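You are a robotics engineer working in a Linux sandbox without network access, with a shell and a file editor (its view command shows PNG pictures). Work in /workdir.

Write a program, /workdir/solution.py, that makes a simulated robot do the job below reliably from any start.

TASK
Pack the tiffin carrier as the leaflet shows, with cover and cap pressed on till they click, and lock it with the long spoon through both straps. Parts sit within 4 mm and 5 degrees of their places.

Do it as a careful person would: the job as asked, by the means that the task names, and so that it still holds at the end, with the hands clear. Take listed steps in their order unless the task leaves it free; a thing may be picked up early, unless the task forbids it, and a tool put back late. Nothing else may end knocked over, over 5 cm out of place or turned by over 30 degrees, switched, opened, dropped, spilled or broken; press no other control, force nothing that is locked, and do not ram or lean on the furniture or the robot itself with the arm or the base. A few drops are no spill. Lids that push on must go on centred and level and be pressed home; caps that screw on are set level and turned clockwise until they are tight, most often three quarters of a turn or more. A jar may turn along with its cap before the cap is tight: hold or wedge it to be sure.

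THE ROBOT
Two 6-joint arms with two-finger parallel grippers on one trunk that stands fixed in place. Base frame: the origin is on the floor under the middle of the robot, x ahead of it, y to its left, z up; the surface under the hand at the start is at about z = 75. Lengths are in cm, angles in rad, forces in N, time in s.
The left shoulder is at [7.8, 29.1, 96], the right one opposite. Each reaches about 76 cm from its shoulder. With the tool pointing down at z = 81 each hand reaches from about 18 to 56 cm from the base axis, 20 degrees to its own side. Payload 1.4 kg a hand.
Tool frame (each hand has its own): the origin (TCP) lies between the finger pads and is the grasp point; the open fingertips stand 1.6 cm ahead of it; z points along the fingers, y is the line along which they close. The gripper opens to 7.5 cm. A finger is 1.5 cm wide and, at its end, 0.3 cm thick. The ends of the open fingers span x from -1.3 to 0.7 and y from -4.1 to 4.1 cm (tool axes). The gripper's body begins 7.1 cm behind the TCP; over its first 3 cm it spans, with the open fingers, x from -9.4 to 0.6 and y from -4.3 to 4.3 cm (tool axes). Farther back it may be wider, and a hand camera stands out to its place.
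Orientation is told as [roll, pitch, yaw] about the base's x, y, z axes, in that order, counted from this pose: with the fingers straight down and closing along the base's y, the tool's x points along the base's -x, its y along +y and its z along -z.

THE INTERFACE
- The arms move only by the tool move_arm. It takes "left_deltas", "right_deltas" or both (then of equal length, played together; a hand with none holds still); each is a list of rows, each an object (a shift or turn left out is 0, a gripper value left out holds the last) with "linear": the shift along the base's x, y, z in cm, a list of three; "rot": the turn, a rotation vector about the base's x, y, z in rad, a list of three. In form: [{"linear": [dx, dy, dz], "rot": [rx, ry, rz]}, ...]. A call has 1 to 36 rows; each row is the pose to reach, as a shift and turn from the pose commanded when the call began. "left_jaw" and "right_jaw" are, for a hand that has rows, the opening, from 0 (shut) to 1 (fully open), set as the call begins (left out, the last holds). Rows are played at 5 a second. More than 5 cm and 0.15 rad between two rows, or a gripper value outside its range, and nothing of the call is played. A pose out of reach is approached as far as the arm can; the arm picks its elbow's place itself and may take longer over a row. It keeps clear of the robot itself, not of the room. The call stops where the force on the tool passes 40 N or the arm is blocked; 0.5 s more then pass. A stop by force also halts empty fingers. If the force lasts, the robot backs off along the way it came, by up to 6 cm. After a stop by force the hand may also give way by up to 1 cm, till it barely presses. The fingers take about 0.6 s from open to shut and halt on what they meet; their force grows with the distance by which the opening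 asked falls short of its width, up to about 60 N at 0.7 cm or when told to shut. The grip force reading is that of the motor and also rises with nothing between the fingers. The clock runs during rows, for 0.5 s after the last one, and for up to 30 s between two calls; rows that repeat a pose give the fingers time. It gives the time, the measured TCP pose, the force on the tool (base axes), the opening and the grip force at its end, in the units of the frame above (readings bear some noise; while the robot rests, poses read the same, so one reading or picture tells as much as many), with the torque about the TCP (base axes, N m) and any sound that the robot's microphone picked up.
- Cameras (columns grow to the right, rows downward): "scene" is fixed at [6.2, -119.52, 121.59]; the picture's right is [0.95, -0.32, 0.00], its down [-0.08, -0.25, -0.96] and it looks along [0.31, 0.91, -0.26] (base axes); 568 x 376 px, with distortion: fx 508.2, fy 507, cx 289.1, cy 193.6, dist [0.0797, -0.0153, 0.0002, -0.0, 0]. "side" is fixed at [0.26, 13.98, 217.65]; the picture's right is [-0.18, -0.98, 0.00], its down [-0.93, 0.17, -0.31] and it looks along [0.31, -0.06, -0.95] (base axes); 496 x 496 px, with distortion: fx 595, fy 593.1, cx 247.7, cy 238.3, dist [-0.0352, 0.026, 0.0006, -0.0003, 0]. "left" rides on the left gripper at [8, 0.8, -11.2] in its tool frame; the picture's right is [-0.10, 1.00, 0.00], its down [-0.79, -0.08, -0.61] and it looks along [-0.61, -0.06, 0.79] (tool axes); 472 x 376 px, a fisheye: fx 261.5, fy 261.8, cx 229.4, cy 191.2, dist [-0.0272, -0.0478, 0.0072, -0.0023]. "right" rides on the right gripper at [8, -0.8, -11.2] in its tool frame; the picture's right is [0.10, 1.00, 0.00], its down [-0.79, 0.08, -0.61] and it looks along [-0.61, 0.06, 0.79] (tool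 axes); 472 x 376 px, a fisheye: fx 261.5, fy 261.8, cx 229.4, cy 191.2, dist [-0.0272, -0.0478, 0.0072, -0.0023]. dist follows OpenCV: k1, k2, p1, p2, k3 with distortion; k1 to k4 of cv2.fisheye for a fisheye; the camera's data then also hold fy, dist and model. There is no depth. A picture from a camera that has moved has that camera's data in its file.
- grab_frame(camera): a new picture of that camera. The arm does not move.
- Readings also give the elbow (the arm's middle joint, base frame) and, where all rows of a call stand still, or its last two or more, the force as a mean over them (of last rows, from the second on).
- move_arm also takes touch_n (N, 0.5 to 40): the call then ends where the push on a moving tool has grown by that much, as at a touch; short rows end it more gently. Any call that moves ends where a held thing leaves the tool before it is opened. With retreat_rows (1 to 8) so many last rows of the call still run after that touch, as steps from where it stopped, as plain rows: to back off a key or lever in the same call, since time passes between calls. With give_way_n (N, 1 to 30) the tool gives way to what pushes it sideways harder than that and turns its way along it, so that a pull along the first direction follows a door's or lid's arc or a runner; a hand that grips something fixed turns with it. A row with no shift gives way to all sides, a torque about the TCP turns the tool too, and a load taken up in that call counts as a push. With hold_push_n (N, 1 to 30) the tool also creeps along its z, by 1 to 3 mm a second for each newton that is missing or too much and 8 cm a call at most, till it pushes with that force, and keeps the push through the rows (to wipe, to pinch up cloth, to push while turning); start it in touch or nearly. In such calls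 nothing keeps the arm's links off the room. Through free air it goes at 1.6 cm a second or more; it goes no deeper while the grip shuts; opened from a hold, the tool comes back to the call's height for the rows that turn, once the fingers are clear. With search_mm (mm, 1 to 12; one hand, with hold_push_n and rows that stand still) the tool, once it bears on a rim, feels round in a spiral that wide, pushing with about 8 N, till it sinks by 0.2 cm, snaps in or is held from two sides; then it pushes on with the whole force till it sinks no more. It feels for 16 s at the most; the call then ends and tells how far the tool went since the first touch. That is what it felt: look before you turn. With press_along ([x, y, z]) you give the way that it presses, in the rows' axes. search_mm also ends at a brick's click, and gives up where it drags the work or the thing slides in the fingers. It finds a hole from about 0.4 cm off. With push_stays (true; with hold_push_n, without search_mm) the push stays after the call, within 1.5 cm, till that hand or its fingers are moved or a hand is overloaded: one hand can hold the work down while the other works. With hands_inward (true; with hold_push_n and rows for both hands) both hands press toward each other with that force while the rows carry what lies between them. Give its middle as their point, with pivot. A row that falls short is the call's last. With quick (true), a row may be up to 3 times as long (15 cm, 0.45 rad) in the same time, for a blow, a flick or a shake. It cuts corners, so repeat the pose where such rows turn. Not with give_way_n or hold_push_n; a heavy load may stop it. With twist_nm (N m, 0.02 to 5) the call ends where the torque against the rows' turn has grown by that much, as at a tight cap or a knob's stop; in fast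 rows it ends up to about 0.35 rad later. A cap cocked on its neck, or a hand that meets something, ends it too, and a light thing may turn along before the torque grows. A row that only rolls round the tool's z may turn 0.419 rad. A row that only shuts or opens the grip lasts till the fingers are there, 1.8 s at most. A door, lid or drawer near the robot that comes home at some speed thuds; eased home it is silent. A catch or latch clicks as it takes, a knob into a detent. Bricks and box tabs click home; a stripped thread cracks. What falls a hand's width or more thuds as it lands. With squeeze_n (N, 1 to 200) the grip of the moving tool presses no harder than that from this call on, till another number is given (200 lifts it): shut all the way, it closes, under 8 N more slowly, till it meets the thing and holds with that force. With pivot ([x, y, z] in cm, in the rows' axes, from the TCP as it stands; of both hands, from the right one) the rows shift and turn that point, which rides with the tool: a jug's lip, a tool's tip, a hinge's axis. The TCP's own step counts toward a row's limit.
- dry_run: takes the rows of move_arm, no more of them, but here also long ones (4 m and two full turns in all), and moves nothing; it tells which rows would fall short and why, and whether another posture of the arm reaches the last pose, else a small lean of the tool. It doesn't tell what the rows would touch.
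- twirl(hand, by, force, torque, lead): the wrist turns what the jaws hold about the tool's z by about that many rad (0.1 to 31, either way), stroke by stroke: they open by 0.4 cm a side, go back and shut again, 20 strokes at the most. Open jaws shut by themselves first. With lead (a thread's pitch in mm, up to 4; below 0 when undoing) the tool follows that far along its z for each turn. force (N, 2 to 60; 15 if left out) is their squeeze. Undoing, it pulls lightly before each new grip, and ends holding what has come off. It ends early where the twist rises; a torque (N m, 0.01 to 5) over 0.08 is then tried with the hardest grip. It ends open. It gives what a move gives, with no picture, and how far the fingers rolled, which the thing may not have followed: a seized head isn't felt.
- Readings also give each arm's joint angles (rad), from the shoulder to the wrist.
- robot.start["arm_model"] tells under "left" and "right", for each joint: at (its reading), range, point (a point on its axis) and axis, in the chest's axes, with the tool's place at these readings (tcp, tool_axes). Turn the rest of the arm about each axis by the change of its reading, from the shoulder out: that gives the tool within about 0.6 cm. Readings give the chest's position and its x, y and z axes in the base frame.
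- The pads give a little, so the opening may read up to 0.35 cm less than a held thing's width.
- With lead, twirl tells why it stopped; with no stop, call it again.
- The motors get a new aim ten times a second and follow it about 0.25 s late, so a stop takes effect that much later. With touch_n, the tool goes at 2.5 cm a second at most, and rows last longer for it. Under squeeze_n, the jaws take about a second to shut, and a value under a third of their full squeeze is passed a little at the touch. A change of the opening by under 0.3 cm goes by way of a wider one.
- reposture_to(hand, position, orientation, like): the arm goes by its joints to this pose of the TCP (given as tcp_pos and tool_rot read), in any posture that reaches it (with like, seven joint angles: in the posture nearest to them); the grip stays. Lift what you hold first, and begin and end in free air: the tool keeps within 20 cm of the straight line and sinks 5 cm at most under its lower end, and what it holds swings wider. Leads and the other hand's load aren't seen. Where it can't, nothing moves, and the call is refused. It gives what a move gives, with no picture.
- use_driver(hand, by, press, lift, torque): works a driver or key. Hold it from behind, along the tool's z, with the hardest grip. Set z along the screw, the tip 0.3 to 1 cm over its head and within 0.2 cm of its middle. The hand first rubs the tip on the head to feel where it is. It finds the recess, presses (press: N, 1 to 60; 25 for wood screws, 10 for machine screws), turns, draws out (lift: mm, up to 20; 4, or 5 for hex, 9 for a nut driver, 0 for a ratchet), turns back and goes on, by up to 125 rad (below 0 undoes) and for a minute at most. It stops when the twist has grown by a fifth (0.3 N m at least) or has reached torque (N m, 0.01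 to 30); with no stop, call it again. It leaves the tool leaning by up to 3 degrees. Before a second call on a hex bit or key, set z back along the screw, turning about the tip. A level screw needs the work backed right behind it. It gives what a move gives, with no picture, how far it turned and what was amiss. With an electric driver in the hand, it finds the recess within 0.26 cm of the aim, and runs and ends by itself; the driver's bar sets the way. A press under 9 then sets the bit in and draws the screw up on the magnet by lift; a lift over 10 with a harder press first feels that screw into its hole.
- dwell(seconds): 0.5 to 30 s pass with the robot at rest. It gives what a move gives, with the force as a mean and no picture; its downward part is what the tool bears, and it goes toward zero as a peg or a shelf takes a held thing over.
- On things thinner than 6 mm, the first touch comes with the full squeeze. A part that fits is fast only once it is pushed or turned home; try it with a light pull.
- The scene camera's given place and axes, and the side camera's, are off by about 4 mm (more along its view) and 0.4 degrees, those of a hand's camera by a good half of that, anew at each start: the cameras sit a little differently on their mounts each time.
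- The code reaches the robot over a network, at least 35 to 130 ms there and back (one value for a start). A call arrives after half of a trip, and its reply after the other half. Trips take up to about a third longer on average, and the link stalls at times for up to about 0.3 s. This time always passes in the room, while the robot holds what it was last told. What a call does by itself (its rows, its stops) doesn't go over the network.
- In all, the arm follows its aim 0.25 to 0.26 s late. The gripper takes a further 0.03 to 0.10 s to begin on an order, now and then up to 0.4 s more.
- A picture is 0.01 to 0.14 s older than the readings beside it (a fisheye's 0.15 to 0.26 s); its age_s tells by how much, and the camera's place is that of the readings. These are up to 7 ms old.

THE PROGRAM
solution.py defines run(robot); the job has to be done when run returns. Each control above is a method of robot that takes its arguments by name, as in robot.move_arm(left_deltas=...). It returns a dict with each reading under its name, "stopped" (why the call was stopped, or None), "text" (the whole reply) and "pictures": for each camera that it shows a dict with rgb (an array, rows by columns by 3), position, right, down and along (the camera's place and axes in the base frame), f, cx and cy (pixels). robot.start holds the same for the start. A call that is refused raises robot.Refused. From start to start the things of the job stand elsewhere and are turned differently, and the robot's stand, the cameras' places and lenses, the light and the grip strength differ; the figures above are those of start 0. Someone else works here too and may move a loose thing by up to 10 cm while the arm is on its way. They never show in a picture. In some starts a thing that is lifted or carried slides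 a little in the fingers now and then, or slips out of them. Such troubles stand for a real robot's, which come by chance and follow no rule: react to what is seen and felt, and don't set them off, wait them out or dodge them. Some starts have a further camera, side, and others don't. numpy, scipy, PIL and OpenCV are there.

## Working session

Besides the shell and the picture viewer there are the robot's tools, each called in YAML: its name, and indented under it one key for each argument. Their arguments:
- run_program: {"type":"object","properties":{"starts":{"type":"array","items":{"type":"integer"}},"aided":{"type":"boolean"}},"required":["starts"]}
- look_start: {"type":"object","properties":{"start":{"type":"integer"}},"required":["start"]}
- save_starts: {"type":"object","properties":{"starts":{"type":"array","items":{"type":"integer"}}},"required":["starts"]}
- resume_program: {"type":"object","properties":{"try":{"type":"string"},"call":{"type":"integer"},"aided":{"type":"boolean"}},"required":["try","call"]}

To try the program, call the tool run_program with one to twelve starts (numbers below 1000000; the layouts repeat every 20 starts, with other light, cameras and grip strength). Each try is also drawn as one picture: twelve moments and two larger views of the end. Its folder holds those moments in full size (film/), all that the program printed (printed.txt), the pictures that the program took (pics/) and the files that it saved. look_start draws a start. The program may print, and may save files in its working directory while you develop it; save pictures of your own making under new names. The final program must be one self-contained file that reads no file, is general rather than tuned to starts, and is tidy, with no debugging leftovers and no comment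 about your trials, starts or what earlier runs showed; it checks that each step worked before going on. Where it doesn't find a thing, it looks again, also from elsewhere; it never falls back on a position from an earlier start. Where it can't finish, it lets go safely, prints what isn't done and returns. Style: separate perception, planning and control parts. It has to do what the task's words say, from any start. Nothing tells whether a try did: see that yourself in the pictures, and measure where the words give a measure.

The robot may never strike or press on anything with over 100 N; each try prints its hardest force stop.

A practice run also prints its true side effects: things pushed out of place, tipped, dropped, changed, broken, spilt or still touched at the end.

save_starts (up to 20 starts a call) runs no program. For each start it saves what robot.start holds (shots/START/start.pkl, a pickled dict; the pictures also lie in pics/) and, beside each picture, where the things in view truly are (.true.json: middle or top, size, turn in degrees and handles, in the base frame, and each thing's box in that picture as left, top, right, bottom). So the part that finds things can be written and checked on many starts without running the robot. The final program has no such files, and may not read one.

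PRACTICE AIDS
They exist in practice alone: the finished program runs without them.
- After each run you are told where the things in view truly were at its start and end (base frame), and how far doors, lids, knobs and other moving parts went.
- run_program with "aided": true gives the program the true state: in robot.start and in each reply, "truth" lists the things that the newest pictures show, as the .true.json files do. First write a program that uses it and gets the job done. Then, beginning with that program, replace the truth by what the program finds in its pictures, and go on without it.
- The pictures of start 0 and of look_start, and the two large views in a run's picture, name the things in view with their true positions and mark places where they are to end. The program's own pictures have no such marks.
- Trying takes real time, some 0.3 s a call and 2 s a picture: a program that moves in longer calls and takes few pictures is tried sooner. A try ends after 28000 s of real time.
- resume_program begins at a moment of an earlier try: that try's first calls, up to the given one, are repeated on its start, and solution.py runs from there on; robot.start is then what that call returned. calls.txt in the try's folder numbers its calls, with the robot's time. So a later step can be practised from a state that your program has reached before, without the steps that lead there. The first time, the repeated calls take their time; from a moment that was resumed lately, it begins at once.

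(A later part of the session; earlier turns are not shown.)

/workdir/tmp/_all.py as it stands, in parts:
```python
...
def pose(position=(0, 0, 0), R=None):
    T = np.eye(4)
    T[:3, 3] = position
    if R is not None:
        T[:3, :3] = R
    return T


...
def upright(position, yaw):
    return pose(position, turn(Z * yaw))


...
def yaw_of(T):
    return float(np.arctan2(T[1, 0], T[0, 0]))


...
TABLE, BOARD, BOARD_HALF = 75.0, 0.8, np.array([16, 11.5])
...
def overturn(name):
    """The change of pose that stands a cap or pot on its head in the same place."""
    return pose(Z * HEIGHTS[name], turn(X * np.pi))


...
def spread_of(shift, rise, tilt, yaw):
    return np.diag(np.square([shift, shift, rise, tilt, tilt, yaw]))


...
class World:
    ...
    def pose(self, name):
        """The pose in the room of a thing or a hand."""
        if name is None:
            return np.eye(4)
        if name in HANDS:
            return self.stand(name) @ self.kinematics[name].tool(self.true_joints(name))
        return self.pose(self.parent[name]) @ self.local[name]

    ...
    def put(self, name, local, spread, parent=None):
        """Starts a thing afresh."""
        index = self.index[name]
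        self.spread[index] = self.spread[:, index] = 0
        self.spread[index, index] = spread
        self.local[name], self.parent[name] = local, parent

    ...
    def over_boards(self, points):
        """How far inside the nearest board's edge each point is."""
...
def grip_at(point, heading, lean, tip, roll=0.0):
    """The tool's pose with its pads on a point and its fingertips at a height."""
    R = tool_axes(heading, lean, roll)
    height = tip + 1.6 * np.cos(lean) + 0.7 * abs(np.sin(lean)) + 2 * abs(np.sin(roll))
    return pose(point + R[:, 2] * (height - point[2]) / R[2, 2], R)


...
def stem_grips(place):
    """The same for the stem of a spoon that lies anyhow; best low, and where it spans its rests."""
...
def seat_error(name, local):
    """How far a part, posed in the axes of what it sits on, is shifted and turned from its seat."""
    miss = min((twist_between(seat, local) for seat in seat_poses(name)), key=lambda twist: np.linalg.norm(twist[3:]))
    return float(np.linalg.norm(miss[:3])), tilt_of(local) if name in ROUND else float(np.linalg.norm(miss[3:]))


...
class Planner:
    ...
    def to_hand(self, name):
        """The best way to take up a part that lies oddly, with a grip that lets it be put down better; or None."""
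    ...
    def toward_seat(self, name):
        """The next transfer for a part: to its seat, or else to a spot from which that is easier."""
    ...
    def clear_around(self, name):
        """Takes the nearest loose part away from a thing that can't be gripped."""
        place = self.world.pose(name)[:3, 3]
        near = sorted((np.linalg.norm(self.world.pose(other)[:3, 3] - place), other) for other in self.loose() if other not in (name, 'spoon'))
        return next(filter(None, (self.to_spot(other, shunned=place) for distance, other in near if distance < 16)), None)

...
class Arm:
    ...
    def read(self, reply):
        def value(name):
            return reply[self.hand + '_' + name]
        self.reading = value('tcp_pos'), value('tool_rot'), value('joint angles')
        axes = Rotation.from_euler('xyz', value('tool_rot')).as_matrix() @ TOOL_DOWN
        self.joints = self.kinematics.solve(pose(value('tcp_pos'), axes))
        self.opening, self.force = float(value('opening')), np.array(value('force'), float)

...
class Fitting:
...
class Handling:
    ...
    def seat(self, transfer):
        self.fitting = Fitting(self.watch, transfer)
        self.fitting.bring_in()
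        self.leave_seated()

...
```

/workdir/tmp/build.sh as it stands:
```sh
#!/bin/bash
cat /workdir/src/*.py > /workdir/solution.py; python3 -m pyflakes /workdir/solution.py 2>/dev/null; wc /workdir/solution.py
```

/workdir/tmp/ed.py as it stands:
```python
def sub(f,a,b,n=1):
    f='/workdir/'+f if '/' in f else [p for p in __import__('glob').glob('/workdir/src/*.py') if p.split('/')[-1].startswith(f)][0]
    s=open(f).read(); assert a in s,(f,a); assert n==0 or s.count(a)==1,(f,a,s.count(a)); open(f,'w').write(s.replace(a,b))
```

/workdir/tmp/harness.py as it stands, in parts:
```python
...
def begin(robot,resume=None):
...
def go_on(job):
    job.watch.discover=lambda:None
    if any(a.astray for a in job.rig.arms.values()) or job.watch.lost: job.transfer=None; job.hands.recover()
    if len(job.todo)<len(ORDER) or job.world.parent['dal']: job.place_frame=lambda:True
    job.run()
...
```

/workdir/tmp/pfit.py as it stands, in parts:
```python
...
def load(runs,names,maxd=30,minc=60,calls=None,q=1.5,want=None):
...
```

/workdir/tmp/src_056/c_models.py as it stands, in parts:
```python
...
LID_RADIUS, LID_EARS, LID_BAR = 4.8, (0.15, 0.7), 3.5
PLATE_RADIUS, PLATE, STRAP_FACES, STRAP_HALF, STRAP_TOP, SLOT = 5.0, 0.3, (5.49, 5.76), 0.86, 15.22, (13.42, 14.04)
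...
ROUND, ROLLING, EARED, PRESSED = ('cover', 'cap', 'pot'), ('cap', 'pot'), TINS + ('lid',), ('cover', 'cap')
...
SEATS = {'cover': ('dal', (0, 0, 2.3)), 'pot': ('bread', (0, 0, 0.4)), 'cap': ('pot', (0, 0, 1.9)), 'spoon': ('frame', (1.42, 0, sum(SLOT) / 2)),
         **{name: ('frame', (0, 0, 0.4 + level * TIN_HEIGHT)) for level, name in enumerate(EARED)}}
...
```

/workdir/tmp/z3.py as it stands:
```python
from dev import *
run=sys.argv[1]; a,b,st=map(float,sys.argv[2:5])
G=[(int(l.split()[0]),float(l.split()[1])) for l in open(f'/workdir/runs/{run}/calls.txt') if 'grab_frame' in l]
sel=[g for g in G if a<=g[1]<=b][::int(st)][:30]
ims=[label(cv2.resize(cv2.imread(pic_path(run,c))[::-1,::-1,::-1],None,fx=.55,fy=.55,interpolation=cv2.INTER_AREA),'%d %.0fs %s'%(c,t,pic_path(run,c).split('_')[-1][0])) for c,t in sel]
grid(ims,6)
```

View /workdir/tmp/a.jpg

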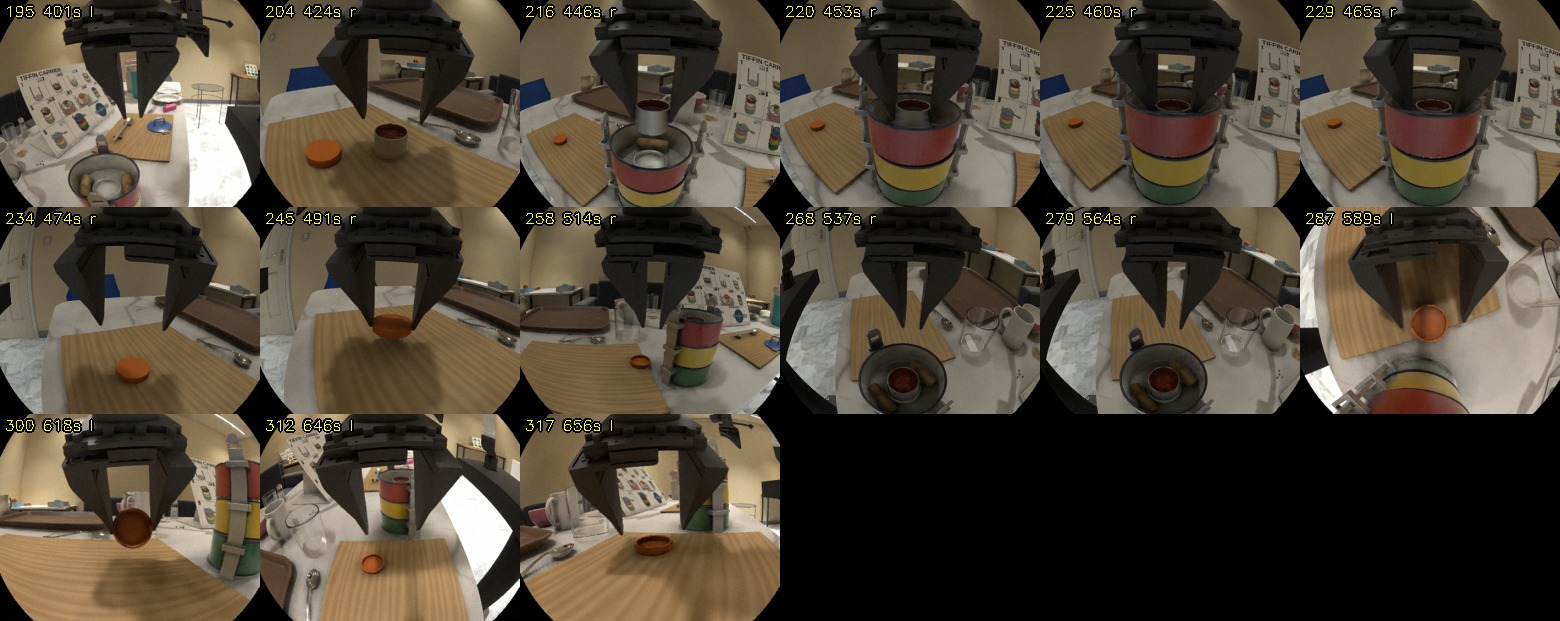

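```bash
cd /workdir/tmp; python3 z3.py 056_start128 500 790 1; grep -c . ../runs/056_start128/calls.txt; awk '$1>=250 && $1<=375 {printf "%s:%s:%s ",$1,$2,substr($4,1,1)}' ../runs/056_start128/calls.txt
```

```text
484
250:499.5:m 251:501.0:m 252:501.1:d 253:505.1:m 254:505.1:g 255:505.4:d 256:509.8:m 257:514.1:m 258:514.2:g 259:519.7:m 260:521.0:m 261:524.0:m 262:524.1:d 263:527.5:m 264:527.5:g 265:527.8:d 266:532.2:m 267:536.5:m 268:536.6:g 269:542.4:m 270:543.8:m 271:545.5:m 272:545.6:d 273:550.0:m 274:554.4:m 275:554.4:g 276:554.7:d 277:559.1:m 278:563.5:m 279:563.5:g 280:568.1:d 281:574.8:m 282:575.0:d 283:580.5:m 284:586.1:m 285:586.1:g 286:588.8:m 287:588.8:g 288:590.8:m 289:592.6:m 290:594.4:m 291:596.1:m 292:597.7:m 293:599.8:m 294:601.4:m 295:603.5:m 296:603.6:g 297:604.7:d 298:611.3:m 299:617.8:m 300:617.9:g 301:620.4:m 302:622.4:m 303:629.1:m 304:630.7:m 305:633.8:m 306:636.8:m 307:636.9:d 308:641.9:m 309:641.9:g 310:642.2:d 311:646.1:m 312:646.2:g 313:649.3:d 314:653.4:m 315:653.5:g 316:656.3:m 317:656.3:g 318:658.3:m 319:660.1:m 320:661.6:m 321:664.0:m 322:665.5:m 323:667.9:m 324:667.9:g 325:668.9:d 326:674.8:m 327:680.8:m 328:686.7:m 329:686.8:g 330:689.2:m 331:691.2:m 332:696.4:m 333:697.9:m 334:701.1:m 335:703.7:m 336:703.8:d 337:710.4:m 338:710.4:g 339:710.7:d 340:714.2:m 341:714.3:g 342:716.9:d 343:721.8:m 344:721.9:g 345:724.7:m 346:724.7:g 347:726.7:m 348:728.9:m 349:730.5:m 350:733.0:m 351:733.1:g 352:733.4:d 353:740.2:m 354:740.2:g 355:743.2:m 356:743.2:g 357:746.4:m 358:746.4:g 359:748.4:m 360:748.4:g 361:750.6:m 362:752.5:m 363:754.1:m 364:754.1:g 365:758.2:m 366:758.3:g 367:758.6:d 368:763.4:m 369:768.1:m 370:768.2:d 371:772.8:m 372:772.8:g 373:775.4:m 374:775.4:g 375:777.4:m 
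```

View /workdir/tmp/a.jpg

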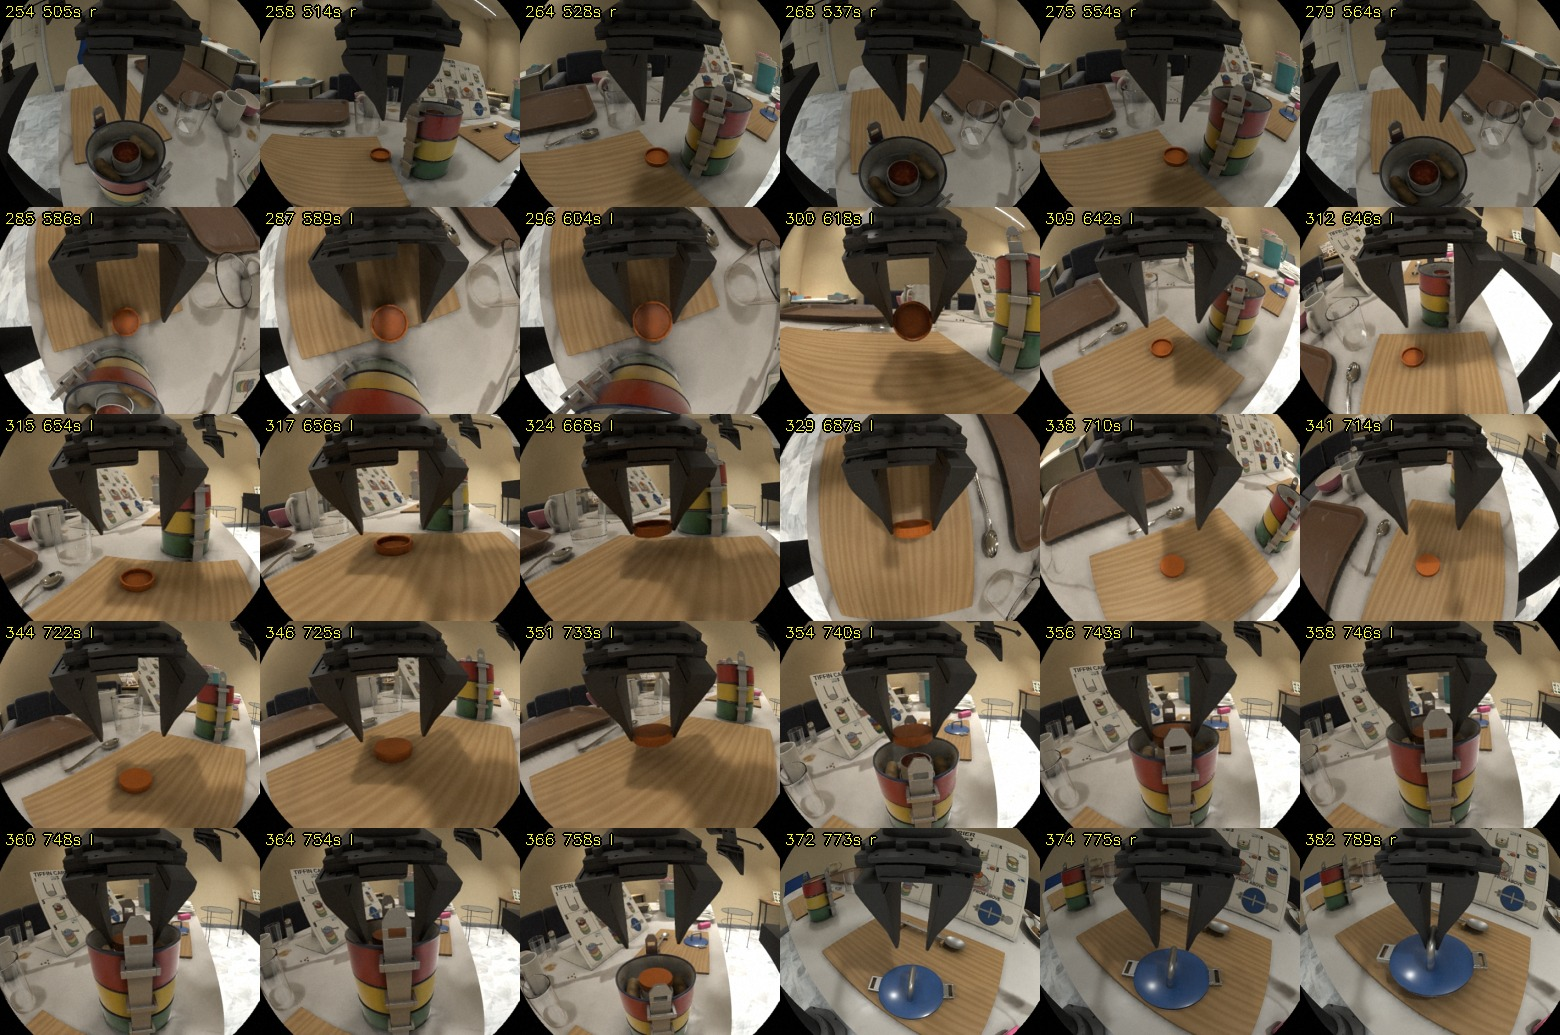

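```bash
cd /workdir/tmp; export OMP_NUM_THREADS=1 OPENBLAS_NUM_THREADS=1; sed -n 1,100p ../src/h_grips.py; ls ../runs/053_start118/ck ../runs/053_start110/ck | tr '\n' ' '; grep -E "seated|\[ck" ../runs/053_start118/calls.log | cut -c1-40 | tr '\n' ' '
```

```text
# ======================================================================================
# Planning 1: where the parts belong, how they can be gripped, and what room they take.
# ======================================================================================

WIDTHS = {'frame': 0.3, 'cover': 2 * KNOB_RADIUS, 'cap': 2 * CAP_RADIUS, 'pot': 2 * POT_RADIUS, 'lid': 0.78,
          'spoon': 2 * BOWL_RADII[1], **{tin: 0.3 for tin in TINS}}
MASSES = {'frame': 0.35, 'dal': 0.21, 'cover': 0.02, 'rice': 0.19, 'bread': 0.1, 'pot': 0.03, 'cap': 0.01, 'lid': 0.08, 'spoon': 0.03}
GRIP_SPARE, RELEASE_SPARE = 2.0, 1.0
TIN_MOUTH = np.vstack([ring(4.5, z, 110) for z in (2.2, 3.1)] + [ring(radius, TIN_HEIGHT, 110) for radius in np.arange(4.5, 6.1, 0.25)])
SPOON_RESTS = corners((-5.7, 4.6), np.linspace(-1.6, 1.6, 5), (-0.2, -0.8))


def grip_at(point, heading, lean, tip, roll=0.0):
    """The tool's pose with its pads on a point and its fingertips at a height."""
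    R = tool_axes(heading, lean, roll)
    height = tip + 1.6 * np.cos(lean) + 0.7 * abs(np.sin(lean)) + 2 * abs(np.sin(roll))
    return pose(point + R[:, 2] * (height - point[2]) / R[2, 2], R)


@functools.lru_cache(None)
def grips_of(name):
    """Tool poses in the thing's axes, and a cost for how much less sure each grip is."""
    leans, sides, grips = (0.0, 0.15, 0.3, 0.45, 0.6, 0.75), (np.pi / 2, -np.pi / 2), []
    if name in TINS:
        for side, off, way, lean in itertools.product(sides, (-0.35, -0.17, 0, 0.17, 0.35), sides, leans):
            wall = turn(Z * (side + off)) @ (4.62, 0, 3.3)
            grips.append((grip_at(wall, side + off + way, lean, 2.5), abs(off) + 3 * (lean - 0.3) ** 2))
    elif name in ROUND:
        height, tips = {'cover': (1.0, (0.58,)), 'cap': (0.6, (0.22, 0.4)), 'pot': (1.9, (1.2, 1.6))}[name]
        for heading, lean, tip in itertools.product(np.arange(24) * np.pi / 12, (-0.15,) + leans, tips):
            grips.append((grip_at(Z * height, heading, lean, tip), 4 * (lean - 0.2) ** 2 + 3 * (tip - tips[0])))
    elif name == 'lid':
        grips = [(grip_at(Z * LID_BAR, way, lean, 2.2), 3 * (lean - 0.2) ** 2) for way in sides for lean in leans]
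    elif name == 'frame':
        for x, way, lean in itertools.product((1, -1), sides, leans + (0.9,)):
            grips.append((grip_at(np.array([x * np.mean(STRAP_FACES), 0, 12.8]), way, lean, 11.6), 3 * (lean - 0.3) ** 2))
    else:
        for way, off, lean, (roll, tip) in itertools.product((np.pi, 0), (0, 0.3, -0.3, 0.55, -0.55), leans[1:],
                                                             ((0, -1.15), (0.15, -1.15), (-0.15, -1.15), (0, -0.6), (0, -0.33))):
            cost = 3 * abs(off) + 12 * abs(roll) + (3 * (lean - 0.45) ** 2 if tip < -1 else 2 + 6 * (tip + 0.6) + 3 * lean)
            grips.append((grip_at(BOWL, way + off, lean, tip, roll), cost))
    return np.array([grip for grip, _ in grips]), np.array([cost for _, cost in grips])


def stem_grips(place):
    """The same for the stem of a spoon that lies anyhow; best low, and where it spans its rests."""
    grips, costs = [], []
    for x, way, lean, roll in itertools.product(np.arange(-6.5, 3.6, 1.4), (0, np.pi), (-0.3, 0, 0.3, 0.6), (0, 0.12, -0.12, 0.25, -0.25)):
        point = apply(place, X * x)
        for tip in (-0.6, -0.35, -0.15, 0.0, 0.15, 0.3):
            grips.append(grip_at(point, yaw_of(place) + way, lean, point[2] + tip - 2 * abs(roll), roll))
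            costs.append(0.06 * (x - 1.5) ** 2 + 3 * (not -4 < x < 3) + 3 * lean ** 2 + 8 * abs(roll) + 5 * (tip + 0.6))
    return inverse(place) @ np.array(grips), np.array(costs)


def odd_grips(name, place):
    """The same for a cap or pot in any attitude: across its width, or across the top of a cap that stands on edge."""
    axis, middle, grips = place[:3, 2], apply(place, Z * HEIGHTS[name] / 2), []
    top = middle + RADII[name] * unit(Z - axis * axis[2])
    for heading, lean in itertools.product(np.arctan2(axis[1], axis[0]) + np.arange(24) * np.pi / 12, np.arange(-0.6, 0.8, 0.15)):
        ahead, across = turn(Z * heading).T[:2]
        askew = abs(across @ axis)
        if askew < 0.3:
            for depth, off in itertools.product((0.1, 0.35, 0.7), (0, 0.3, -0.3, 0.6, -0.6)):
                grips.append((grip_at(middle + off * ahead, heading, lean, middle[2] - depth - RADII[name] * askew),
                              20 * askew ** 2 + 6 * off ** 2 + 6 * (0.7 - depth) * (1.1 - abs(axis[2]))))
        elif askew > 0.85 and name == 'cap' and abs(lean) < 0.4:
            for depth, off in itertools.product((0.25, 0.5, 0.8, 1.2), (0, 0.3, -0.3)):
                grips.append((grip_at(top + off * across, heading, lean, top[2] - depth), 10 * (1 - askew) + 3 * (1.2 - depth) + 3 * lean ** 2))
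    grips, costs = inverse(place) @ np.array([grip for grip, _ in grips]), np.array([cost for _, cost in grips])
    ups = np.array([tool_axes(0, lean, roll)[2] for lean in np.arange(-0.6, 0.8, 0.15) for roll in (-0.75, 0, 0.75)])
    return grips, costs + unsteadiness(name, np.arccos(np.clip((grips[:, 2, :3] @ ups.T).max(1), -1, 1))) / 2


def width_of(name, grip):
    """How wide a thing is between the fingers."""
    if name == 'spoon' and apply(grip, Z)[0] < BOWL[0] - BOWL_RADII[0]:
        return STEM_WIDTH
    return CAP_HEIGHT if name == 'cap' and abs(grip[2, 1]) > 0.7 else WIDTHS[name]


def unsteadiness(name, tilts):
    """A cost for letting go of a cap or pot that is tilted; it is 6 where it would no longer fall upright."""
    return 6 * np.square(tilts / np.arctan2(RADII[name], HEIGHTS[name] / 2))


def drag_of(name, places):
    """How far a tilted cap or pot has to be dragged on its lowest edge to turn upright between the fingers; not at all if it would fall so."""
    tilts = np.arccos(np.clip(places[..., 2:3, 2], -1, 1))
    return -unit(places[..., :3, 2] * (1, 1, 0)) * RADII[name] * (tilts - 0.4) * (unsteadiness(name, tilts) > 4.5)


@functools.lru_cache(None)
def cloud_of(name):
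    """Points on those parts of a thing that a hand could run into."""
    if name == 'frame':
        heights = np.linspace(0.6, STRAP_TOP, 19)
        return np.vstack([corners((5.65, -5.65), (-0.8, 0.8), heights), ring(PLATE_RADIUS, PLATE, 16)])
../runs/053_start110/ck: 021.pkl 041.pkl 049.pkl 063.pkl 072.pkl 083.pkl 119.pkl 133.pkl 170.pkl 183.pkl 207.pkl 224.pkl 278.pkl 291.pkl 311.pkl 324.pkl 345.pkl 360.pkl 377.pkl 388.pkl 429.pkl  ../runs/053_start118/ck: 021.pkl 034.pkl 042.pkl 058.pkl 066.pkl 079.pkl 114.pkl 129.pkl 176.pkl 187.pkl 221.pkl 234.pkl 252.pkl 264.pkl 287.pkl 297.pkl 319.pkl 333.pkl 351.pkl 361.pkl 488.pkl 598.pkl 611.pkl 631.pkl 639.pkl 655.pkl [ck 21] [ck 34] [ck 42] [ck 58] [ck 66] [ck 79] == seated dal [0.18 0.11 0.38] 0.009 [-0 [ck 114] [ck 129] == seated cover [-0.01  0.12  2.16] 0.00 [ck 176] [ck 187] == seated rice [-0.03  0.16  4.44] 0.007 [ck 221] [ck 234] == seated bread [0.07 0.01 8.44] 0.006 [ [ck 252] [ck 264] == seated pot [0.1  0.   0.37] 0.007 [ 0 [ck 287] [ck 297] == seated cap [0.11 0.05 1.9 ] 0.008 [ 0 [ck 319] [ck 333] == seated lid [ 0.07  0.01 12.32] 0.002  [ck 351] [ck 361] [ck 488] [ck 598] [ck 611] [ck 631] [ck 639] [ck 655] 
```

```bash
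cd /workdir/tmp; export OMP_NUM_THREADS=1 OPENBLAS_NUM_THREADS=1; cat > z4.py <<'E'
from dev import *
import harness
job,_=pickle.load(open('/workdir/runs/053_start118/ck/287.pkl','rb')); W=job.world; P=job.planner
F=W.pose('frame'); print(F[:3,3],np.degrees(yaw_of(F)))
mode=sys.argv[1]
for r in (6.8,7.5,8.5,10,12):
    out=[]
    for a in np.arange(12)*np.pi/6:
        p=F[:3,3]+r*np.array([np.cos(a),np.sin(a),0]); z=TABLE+BOARD*(W.over_boards(p)>0)
        place=upright((p[0],p[1],z),0)
        if mode=='down': place=place@overturn('cap')
        W.put('cap',place,spread_of(.05,.05,.01,.01))
        t=P.toward_seat('cap')
        out.append('  -- ' if t is None else '%s%s%4.0f'%(t.hand[0],'' if t.name=='cap' else '!',min(t.cost,999)))
    print(r,*out,flush=True)
E
(timeout 500 python3 z4.py down > z4d.txt &  timeout 500 python3 z4.py up > z4u.txt; wait); cat z4d.txt z4u.txt
```

```text
[42.91 -4.35 75.02] 112.90915053513874
6.8   --  l  12 l   6 l   7   --  l  11 l   6 l   6 r   6 r   9 r  15 r  14
7.5 r  12 l   9 l   5 l   6 l   7 l   9 r   5 l   5 r   6 r   7 r  10 r   9
8.5 r  10 l  10 l   5 l   5 l   5 l   7 l   5 r   5 r   5 r   6 r   7 r   7
10 r   8 l   9 l   5 l   5 l   4 l   8 l   5 r   5 r   5 r   6 r   7 r   5
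12 r   8 l   7 l   5 l   5 l   4 r   6 r   5 r   5 r   5 r   5 r   5 r   6
[42.91 -4.35 75.02] 112.90915053513874
6.8   --    --  l  10   --    --    --  l   7 l   6 r   7   --    --    -- 
7.5   --    --  l   8 l   5   --    --  l   6 l   5 r   5 r   7   --    -- 
8.5   --    --  l   4 l   3 l   4   --  l   5 l   3 r   4 r   5 r   7   -- 
10   --    --  l   3 l   3 l   3   --  r   4 l   2 r   2 r   4 r   6 r   7
12 r   6 l   4 l   2 l   2 l   2 r   5 r   1 r   1 r   2 r   2 r   2 r   4
```

```bash
cd /workdir/tmp; export OMP_NUM_THREADS=1 OPENBLAS_NUM_THREADS=1; cat > z4.py <<'E'
from dev import *
import harness
for name,ck,rs in {'a':[('cover','114',(9.8,11,13)),('rice','176',(10.3,11.5,13))],'b':[('lid','319',(10.3,11.5,13)),('pot','252',(7,8.5,10,12))],'c':[('cap','287',(6.8,7.5,8.5,10))]}[sys.argv[1]]:
    job,_=pickle.load(open(f'/workdir/runs/053_start118/ck/{ck}.pkl','rb')); W=job.world; P=job.planner
    F=W.pose('frame'); print(name); rng=np.random.default_rng(0)
    for r in rs:
        out=[]
        for a in np.arange(12)*np.pi/6:
            p=F[:3,3]+r*np.array([np.cos(a),np.sin(a),0]); z=TABLE+BOARD*(W.over_boards(p)>0)
            W.put(name,upright((p[0],p[1],z),rng.uniform(0,np.pi)),spread_of(.05,.05,.01,.01))
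            P.relayed=[]
            t=P.toward_seat(name)
            out.append('  -- ' if t is None else '%s%s%3.0f'%(t.hand[0],'!' if t.name!=name else 'o' if t.goal is None else ' ',min(t.cost,999)))
        print('%4.1f'%r,*out,flush=True)
E
(timeout 560 python3 z4.py a > z4d.txt &  timeout 560 python3 z4.py b > z4u.txt; wait); cat z4d.txt z4u.txt
```

```text
cover
 9.8 r   2 l   2 l   2 l   2 l   2 r   2 r   1 r   0 r   1 r   3 r   3 r   2
11.0 r   3 r   2 r   1 r   2 r   2 r   1 r   0 r   0 r   0 r   1 r   2 r   1
13.0 r   5 r   4 l   2 r   1 r   0 r   0 r   0 r   0 r   0 r   0 r   1 r   3
rice
10.3 l   7 r   1 l   2 l   2 l   1 r   1 l   1 r   1 l   1 r   2 r   2 r   2
11.5 r   4 l   2 l   2 r   1 l   1 l   1 l   1 l   1 r   1 r   2 r   1 r   5
13.0 r   1 l   1 l   1 l   2 r   1 l   1 l   1 r   1 r   1 r   1 r   1 r   4
lid
10.3   --  l   3 l   2 l   2 l   3 r   1 r   4 r   1 r   2 r   1   --  r   2
11.5 r   4 l   3   --  l   2 r   2 r   4 r   2 r   3 r   1 r   3 r   1 r   5
13.0   --  r   4 l   1 l   1 r   0 r   2 r   4 r   2 r   0 r   1 r   0   -- 
pot
 7.0   --    --  l   8   --    --  l   7 l   6 r   5 r   6 r   9   --  r  13
 8.5   --  l   9 l   5 l   5 l   6 r   5 r   3 r   4 r   4 r   5 r   6 r   9
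10.0   --  l   9 l   4 l   4 l   4 r   4 r   2 r   3 r   3 r   4 r   4 r   4
12.0 r   6 l   4 l   2 l   2 r   2 r   1 r   1 r   1 r   1 r   2 r   2 r   4
```

```bash
cd /workdir/tmp; export OMP_NUM_THREADS=1 OPENBLAS_NUM_THREADS=1; cat ed.py; cat > e.py <<'E'
from ed import sub
sub('c_',"(1.42, 0, sum(SLOT) / 2)","(1.46, 0, sum(SLOT) / 2)")
sub('o_',"""        shift, turned = seat_error(name, self.world.local[name])
        return name in PRESSED or (shift < 0.36 and turned < 0.075)
""","""        local = self.world.local[name]
        if name == 'spoon' and abs(abs(local[0, 3]) - SEATS[name][1][0]) > 0.25:
            return False
        shift, turned = seat_error(name, local)
        return name in PRESSED or (shift < 0.36 and turned < 0.075)
""")
sub('i_',"(self.to_hand(name) if name == 'spoon' else None) or self.clear_around(name)","(self.to_hand(name) if name in (*ROLLING, 'lid', 'spoon') else None) or self.clear_around(name)")
sub('i_',"""        grips, costs = stem_grips(place) if name == 'spoon' else odd_grips(name, place)
""","""        grips, costs = odd_grips(name, place) if name in ROLLING else stem_grips(place) if name == 'spoon' else slanted_lid_grips()
""")
sub('i_','"""The best way to take up a part that lies oddly, with a grip that lets it be put down better; or None."""','"""The best way to take up a part that lies oddly or hemmed in, with a grip that lets it be put down better; or None."""')
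sub('h_',"""def odd_grips(name, place):""",'''def slanted_lid_grips():
    """The same for a lid that is hemmed in: the fingers may come at its round handle from the side."""
    slants = list(itertools.product((np.pi / 2, -np.pi / 2), np.arange(-0.45, 0.8, 0.15), (0, 0.2, -0.2, 0.4, -0.4)))
    grips = [grip_at(Z * LID_BAR, way, lean, 2.2 - 2 * abs(np.sin(roll)), roll) for way, lean, roll in slants]
    return np.array(grips), np.array([3 * (lean - 0.2) ** 2 + 8 * abs(roll) for _, lean, roll in slants])


def odd_grips(name, place):''')
E
python3 e.py; grep -n "ROLLING =\|ROLLING," ../src/c_models.py; grep -n "LID_BAR" ../src/*.py | cut -c1-200; (timeout 560 python3 z4.py c > z4d.txt &  timeout 560 python3 z4.py b > z4u.txt; wait); cat z4d.txt z4u.txt
```

```text
def sub(f,a,b,n=1):
    f='/workdir/'+f if '/' in f else [p for p in __import__('glob').glob('/workdir/src/*.py') if p.split('/')[-1].startswith(f)][0]
    s=open(f).read(); assert a in s,(f,a); assert n==0 or s.count(a)==1,(f,a,s.count(a)); open(f,'w').write(s.replace(a,b))
185:ROUND, ROLLING, EARED, PRESSED = ('cover', 'cap', 'pot'), ('cap', 'pot'), TINS + ('lid',), ('cover', 'cap')
../src/c_models.py:38:LID_RADIUS, LID_EARS, LID_BAR = 4.8, (0.15, 0.7), 3.5
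../src/c_models.py:88:    outlines += [lambda eye: rim, wire(spaced((0, -1.3, LID_BAR), (0, 1.3, LID_BAR), 0.3), Y, 0.39, group=EARS)]
../src/c_models.py:91:               Block(corners((-0.27, 0.27), (-2.2, 2.2), (LID_BAR - 0.27, LID_BAR + 0.27)))]
../src/h_grips.py:35:        grips = [(grip_at(Z * LID_BAR, way, lean, 2.2), 3 * (lean - 0.2) ** 2) for way in sides for lean in leans]
../src/h_grips.py:61:    grips = [grip_at(Z * LID_BAR, way, lean, 2.2 - 2 * abs(np.sin(roll)), roll) for way, lean, roll in slants]
../src/h_grips.py:112:                          corners((0,), np.linspace(-2.3, 2.3, 6), (2.4, LID_BAR + 0.3))])
cap
 6.8   --  lo  7 l   8 lo  3   --  lo  6 lo  2 l   6 r   7 r  11 ro 12 ro  9
 7.5 ro  8 lo  4 l   6 l   5 lo  3 lo  4 l   6 l   5 r   5 r   7 ro  7 ro  4
 8.5 ro  4 lo  5 l   4 l   3 l   4 lo  2 l   5 l   4 r   4 r   5 r   6 ro  2
10.0 r  12 lo  4 l   3 l   3 l   3 lo  3 r   4 l   2 r   2 r   4 r   6 r   6
lid
10.3 ro 10 l   3 l   2 l   2 l   3 r   1 r   4 r   1 r   2 r   1 ro  2 r   2
11.5 r   4 l   3 lo  4 l   2 r   2 r   4 r   2 r   3 r   1 r   3 r   1 r   5
13.0 ro 12 r   4 l   1 l   1 r   0 r   2 r   4 r   2 r   0 r   1 r   0 ro 20
pot
 7.0   --  lo  5 l   8 lo  1 lo  4 l   7 l   6 r   5 r   6 r   9 ro  6 r  13
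 8.5 ro  4 l   9 l   5 l   5 l   6 r   5 r   3 r   4 r   4 r   5 r   6 r   9
10.0 ro  2 l   9 l   4 l   4 l   4 r   4 r   2 r   3 r   3 r   4 r   4 r   4
12.0 r   6 l   4 l   2 l   2 r   2 r   1 r   1 r   1 r   1 r   2 r   2 r   4
```

```bash
cd /workdir; cat > solution.py <<'F'
import sys; sys.path.insert(0,'/workdir/tmp')
from harness import *
import dev
def run(robot):
    job,_=begin(robot,('053_start118',319))
    g0=dev.slanted_lid_grips
    def only():
        g,c=g0(); k=c>3; return g[k],c[k]
    dev.slanted_lid_grips=only
    ts=Planner.toward_seat; once=set()
    def toward(self,name):
        if name=='lid' and 'lid' not in once:
            once.add('lid'); return self.to_hand('lid')
        return ts(self,name)
    Planner.toward_seat=toward
    fi=Fitting.__init__
    def init(self,w,t):
        fi(self,w,t)
        if self.name=='spoon' and 'spoon' not in once:
            once.add('spoon'); self.seat=self.seat@pose(-0.36*X)
    Fitting.__init__=init
    go_on(job)
F
```

```text
(no output)
```

resume_program:
  try: "053_start118"
  call: 319
  aided: true

```text
start 118: the program ran to its end; ended at 927 s after 159 calls; force stops 0; side effects: none; picture: runs/057_start118/film.png
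truly, at the start (base frame, cm): carrier frame middle [49.9, -12.4, 82.6], turned -92.0 degrees; dal tin middle [33.6, 12.6, 77.8], turned 30.0 degrees; rice tin middle [37.6, -27.1, 77.8], turned -95.0 degrees; bread tin middle [33.0, 30.4, 77.8], turned 74.0 degrees; pickle pot middle [42.5, -2.7, 76.3], turned -168.0 degrees; carrier lid middle [36.2, -46.8, 77.8], turned -95.0 degrees; locking spoon middle [48.7, -37.9, 76.9], turned -95.0 degrees; dal cover middle [32.6, -12.5, 75.7], turned 148.0 degrees; pot cap middle [47.6, 26.6, 76.3], turned 58.0 degrees; first tiffin board middle [40.5, 17.6, 75.4], turned -91.0 degrees; second tiffin board middle [42.5, -39.4, 76.0], turned -95.0 degrees; tumbler middle [58.0, 4.5, 79.6], turned -90.0 degrees; teaspoon middle [54.5, 18.0, 75.7], turned -84.0 degrees; toothpick holder middle [32.8, -61.1, 76.4], turned -46.0 degrees; leaflet middle [71.6, -34.6, 88.3], turned -93.0 degrees
truly, at the end (base frame, cm): carrier frame middle [42.9, -4.3, 82.6], turned -67.0 degrees; dal tin middle [42.7, -4.3, 77.4], turned -67.0 degrees; rice tin middle [42.8, -4.3, 81.4], turned -67.0 degrees; bread tin middle [42.9, -4.3, 85.4], turned -68.0 degrees; pickle pot middle [42.9, -4.4, 85.1], turned 170.0 degrees; carrier lid middle [42.8, -4.4, 89.4], turned -67.0 degrees; locking spoon middle [43.4, -5.6, 88.3], turned -66.0 degrees; dal cover middle [42.7, -4.3, 78.4], turned 97.0 degrees; pot cap middle [42.9, -4.4, 86.2], turned 50.0 degrees; toothpick holder middle [32.8, -61.1, 76.4], turned -46.0 degrees; holder cap middle [30.4, -63.4, 76.4], turned -49.0 degrees; second tiffin board middle [42.5, -39.4, 76.0], turned -95.0 degrees; curry plate middle [34.6, -76.7, 76.4], turned -50.0 degrees; first tiffin board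 middle [40.5, 17.6, 75.4], turned -91.0 degrees
The carrier is packed and locked.
```

```bash
cd /workdir; cp tmp/solution_056.py solution.py; d=$(ls -d runs/05[7-9]_start118 | tail -1); grep -E "==|TROUBLE|held|stopped|blocked" $d/calls.log | cut -c1-200; tail -52 $d/calls.log | cut -c1-170
```

```text
== pick lid right 3.7 ('odd', 2.0, 0.78, array([ 0.17,  0.38, -0.91]))
   held [ 0.   -0.25  0.14  0.    0.    0.08]
== seated lid [-0.03  0.11 12.34] 0.004 [-0.1  -0.1  12.45]
== pick spoon right 0.5 final
   held [ 0.01  0.2   0.42 -0.02 -0.01 -0.03]
== seated spoon [-1.    0.13 13.55] 0.006 [ 0.3  -1.    1.95]
== pick spoon right 2.7 final
   held [ 0.15  0.04  0.37 -0.02  0.02 -0.01]
== seated spoon [-1.33  0.03 13.55] 0.007 [ 0.5  -1.3   1.95]
429 move r 4 {'squeeze_n': 200, 'right_jaw': 0.5213333333333333} [45.49, -10.92, 89.06] [-1.1, 0.1, -0.6] 3.9  
430 look l  spoon 0.89/70/0 lid 0.94/122/0 frame 0.85/111/0 board2 0.85/60/1 dal 0.79/71/1 rice 0.90/105/0 bread 0.74/101/0
431 look r  spoon 0.94/48/3 lid 0.97/83/1 frame 0.86/33/0 board2 0.97/62/0
432 move r 18  [45.5, -10.78, 94.97] [-1.2, -0.5, 0.1] 3.9  
433 look l  spoon 0.85/82/1 lid 0.96/122/0 frame 0.87/109/0 board2 0.88/70/1 dal 0.85/70/1 rice 0.91/104/0 bread 0.76/99/0
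434 look r  spoon 0.86/46/3 lid 0.93/69/2 frame 0.73/33/0 board2 0.97/77/1
== seated spoon [-1.    0.13 13.55] 0.006 [ 0.3  -1.    1.95]
[ck 434]
== pick spoon right 2.7 final
436 move l 19  [34.76, 28.92, 99.93] [0.8, 1.6, 0.1] 5.02  
437 move l 19  [24.72, 45.17, 103.13] [-0.1, -0.5, -0.2] 5.02  
439 move r 9 {'right_jaw': 0.6693333333333332} [45.12, -11.03, 95.88] [1.9, 0.1, 0.5] 5.02  
440 look r  spoon 0.93/44/1 board2 0.97/76/1 lid 0.96/71/1 frame 0.75/33/0
441 move r 11  [45.35, -10.96, 91.69] [0.3, 0.7, 0.2] 5.02  
442 look r  spoon 0.95/46/1 board2 0.95/67/1 lid 0.96/79/1 frame 0.78/33/0
443 move r 6  [44.88, -11.0, 91.21] [0.9, -0.3, 0.5] 5.02  
444 move r 6  [45.31, -11.05, 91.49] [-1.5, -0.4, -0.3] 5.02  
445 move r 7  [45.13, -10.92, 90.61] [-0.4, -0.3, 0.4] 5.02  
446 move r 9  [45.15, -10.86, 89.45] [0.2, -0.5, 0.4] 5.02  
   sunk [ 0.18 -0.11  0.28 -0.    0.    0.  ]
447 move r 4 {'right_jaw': 0.0} [45.22, -10.81, 89.44] [0.7, -0.6, 1.3] 2.88  
448 look r  spoon 0.91/40/1 board2 0.97/63/0 lid 0.96/83/2 frame 0.88/34/1
   held [ 0.15  0.04  0.37 -0.02  0.02 -0.01]
[ck 448]
450 move l 25  [29.45, 24.02, 99.63] [0.9, -0.9, 0.2] 5.02  
451 move l 25  [24.7, 5.24, 101.34] [-0.3, 1.4, -0.9] 5.02  
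452 look l  spoon 0.83/93/1 lid 0.85/138/2 frame 0.88/178/2 board1 0.90/58/1 board2 0.95/37/1 dal 0.78/135/1 rice 0.89/140/0 bread 0.69/122/1
453 look r  spoon 0.90/38/3 lid 0.95/83/1 frame 0.90/35/1 board2 0.97/63/0
       spoon [-0.44 -0.09 -0.14 -0.69  1.03 -1.58] sd [0.07 0.04 0.05 1.59 0.55 0.44] ('tip', array([-0.44,  0.05, -0.05]))
454 move r 8  [45.71, -11.29, 89.57] [1.0, 1.3, -0.4] 2.88  
455 look l  spoon 0.86/90/2 lid 0.86/135/0 frame 0.88/176/1 board1 0.91/58/1 board2 0.95/37/1 dal 0.78/132/0 rice 0.91/140/1 bread 0.68/122/1
456 look r  spoon 0.91/35/1 lid 0.95/83/1 frame 0.81/38/1 board2 0.97/65/1
       spoon [-0.05 -0.01 -0.08  0.49  0.96  0.99] sd [0.07 0.04 0.05 1.45 0.56 0.58] ('tip', array([-0.05, -0.1 ,  0.  ]))
457 move r 4 {'squeeze_n': 200, 'right_jaw': 0.5173333333333333} [45.71, -11.33, 89.58] [-0.3, 0.3, 0.3] 3.87  
458 look l  spoon 0.82/94/0 lid 0.83/132/0 frame 0.85/177/1 board1 0.94/58/1 board2 0.95/37/0 dal 0.76/130/1 rice 0.89/140/0 bread 0.70/122/1
459 look r  spoon 0.90/47/1 lid 0.95/84/0 frame 0.89/37/0 board2 0.95/64/1
460 move r 17  [45.72, -11.55, 95.6] [-1.0, 0.2, 0.2] 3.87  
461 look l  spoon 0.87/111/1 lid 0.87/133/0 frame 0.88/174/0 board1 0.92/58/0 board2 0.95/37/0 dal 0.78/128/1 rice 0.90/140/1 bread 0.74/121/0
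462 look r  spoon 0.94/45/2 lid 0.96/54/2 frame 0.70/35/0 board2 0.97/74/0
== seated spoon [-1.33  0.03 13.55] 0.007 [ 0.5  -1.3   1.95]
[ck 462]
464 move l 25  [29.56, 23.94, 99.38] [0.1, -0.8, 0.2] 5.02  
465 move l 25  [24.65, 45.28, 103.18] [-0.7, -0.2, -1.7] 5.02  
467 move r 25  [40.79, -4.59, 99.82] [-0.1, 0.0, -0.3] 3.87  
468 look r  lid 0.91/130/8 frame 0.84/125/2 spoon 0.90/83/2 board1 0.95/94/1 dal 0.45/99/2 rice 0.76/115/1 bread 0.82/77/2
470 move r 19  [30.57, -23.91, 100.04] [0.5, 0.3, 0.6] 3.87  
471 move r 19  [23.95, -46.19, 103.1] [-0.9, 1.2, -0.1] 3.87  
473 move l 19  [29.42, 22.94, 99.68] [-0.5, 0.7, -0.4] 5.02  
474 move l 19  [39.24, -1.12, 98.66] [-1.4, 0.8, -0.4] 5.02  
475 look l  lid 0.82/125/1 frame 0.87/113/1 spoon 0.93/71/0 board1 0.89/20/1 board2 0.97/105/1 dal 0.69/45/1 rice 0.84/89/1 bread 0.83/67/0
477 move l 19  [29.56, 22.89, 99.85] [0.4, -0.7, 0.3] 5.02  
478 move l 19  [24.73, 45.21, 103.2] [-0.4, -0.5, -0.5] 5.02  
```

```bash
cd /workdir; sh tmp/build.sh; sed -n 1,30p solution.py; grep -n "#" solution.py | grep -v "# ====" | cut -c1-150; grep -n -i -E "\b(trial run|start [0-9]|debug|todo:|truth|pickle\.|open\(|imwrite|earlier|practice)\b" solution.py | head; grep -n "print(" solution.py; python3 - <<'E'
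import ast,re
s=open('solution.py').read(); t=ast.parse(s)
names=[n.name for n in ast.walk(t) if isinstance(n,(ast.FunctionDef,ast.ClassDef))]+[x.id for n in ast.walk(t) if isinstance(n,ast.Assign) for y in n.targets for x in ast.walk(y) if isinstance(x,ast.Name) and x.id.isupper()]
print('unused:',[n for n in set(names) if len(re.findall(r'\b'+n+r'\b',s))<2 and not n.startswith('__')]); print('longest',max(map(len,s.split('\n'))))
import builtins
defined={n.name for n in ast.walk(t) if isinstance(n,(ast.FunctionDef,ast.ClassDef))}|{n.id for n in ast.walk(t) if isinstance(n,ast.Name) and isinstance(n.ctx,ast.Store)}|{a.arg for a in ast.walk(t) if isinstance(a,ast.arg)}|{(a.asname or a.name).split('.')[0] for a in ast.walk(t) if isinstance(a,ast.alias)}|{n.name for n in ast.walk(t) if isinstance(n,ast.ExceptHandler)}|set(dir(builtins))
print('undefined:',{n.id for n in ast.walk(t) if isinstance(n,ast.Name)}-defined)
E
cp solution.py tmp/solution_058.py; rm -rf tmp/src_058; cp -r src tmp/src_058
```

```text
  2992  18470 157646 /workdir/solution.py
import copy
import functools
import itertools
import re

import numpy as np
import cv2
from scipy.sparse import csr_matrix
from scipy.sparse.csgraph import dijkstra
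from scipy.spatial import ConvexHull, KDTree
from scipy.spatial.transform import Rotation

# ======================================================================================
# Geometry: poses are 4x4 matrices, twists are (shift, turn) in the pose's own axes.
# ======================================================================================

X, Y, Z = np.eye(3)
TOOL_DOWN = np.diag([-1.0, 1.0, -1.0])


def unit(v):
    return v / (np.linalg.norm(v, axis=-1, keepdims=True) + 1e-12)


def skew(v):
    return np.array([[0, -v[2], v[1]], [v[2], 0, -v[0]], [-v[1], v[0], 0]])


def turn(w):
    angle = float(np.sqrt(np.dot(w, w)))
14:# Geometry: poses are 4x4 matrices, twists are (shift, turn) in the pose's own axes.
124:# Perception 1: the shapes of the parts, as solids that hide and as edges that show.
336:# Each part's origin is the middle of its underside, with x through its ears or straps.
522:# Perception 2: pictures, and fitting a shape's edges to a picture.
725:# The arm's joints: heading, three pitches, the wrist's swing and its roll.
823:# Perception 3: one Kalman filter for the arms' hidden errors and the poses of all things.
1108:# Perception 4: searching whole pictures for a thing, and testing each lead in all views.
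1425:# Planning 1: where the parts belong, how they can be gripped, and what room they take.
1592:# Planning 2: choosing hands, grips, free spots and routes.
2127:# Control 1: an arm that follows joint paths in spite of its friction.
2268:# Control 2: moving the hands to true poses in the room, and looking.
2434:# Control 3: keeping track of the things.
2569:# Control 4: bringing a held part to its seat, by sight.
2710:# Control 5: taking things up and putting them down.
2878:# The job.
2899:            print('Stopped:', trouble)
2901:        print('Not done: ' + ', '.join(self.todo) if self.todo else 'The carrier is packed and locked.')
2918:                print('Taking it up again:', trouble)
2988:                print('While letting go:', trouble)
unused: ['OFFSET', 'SAG', 'BODY']
longest 154
undefined: set()
```

```bash
cd /workdir; python3 - <<'E'
f='src/a_geometry.py'; s=open(f).read()
doc='''"""Packs the tiffin carrier and locks it with the spoon.

Perception fits models of the parts to the hand cameras' pictures and keeps their poses, with the arms' errors, in one filter.
Planning chooses hands, grips, free spots and routes. Control carries each part to its seat by sight, checks that it sits
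there, and takes a step up again if a part has been moved, has slipped or is held up.
"""
'''
assert s.startswith('import copy'); open(f,'w').write(doc+s)
E
sh tmp/build.sh; python3 -c "import sys; sys.dont_write_bytecode=True; import solution; print(solution.run)"; cp solution.py tmp/solution_058.py; rm -rf tmp/src_058; cp -r src tmp/src_058
```

```text
  2998  18543 158043 /workdir/solution.py
<function run at 0x7ffb6a2e6ac0>
```

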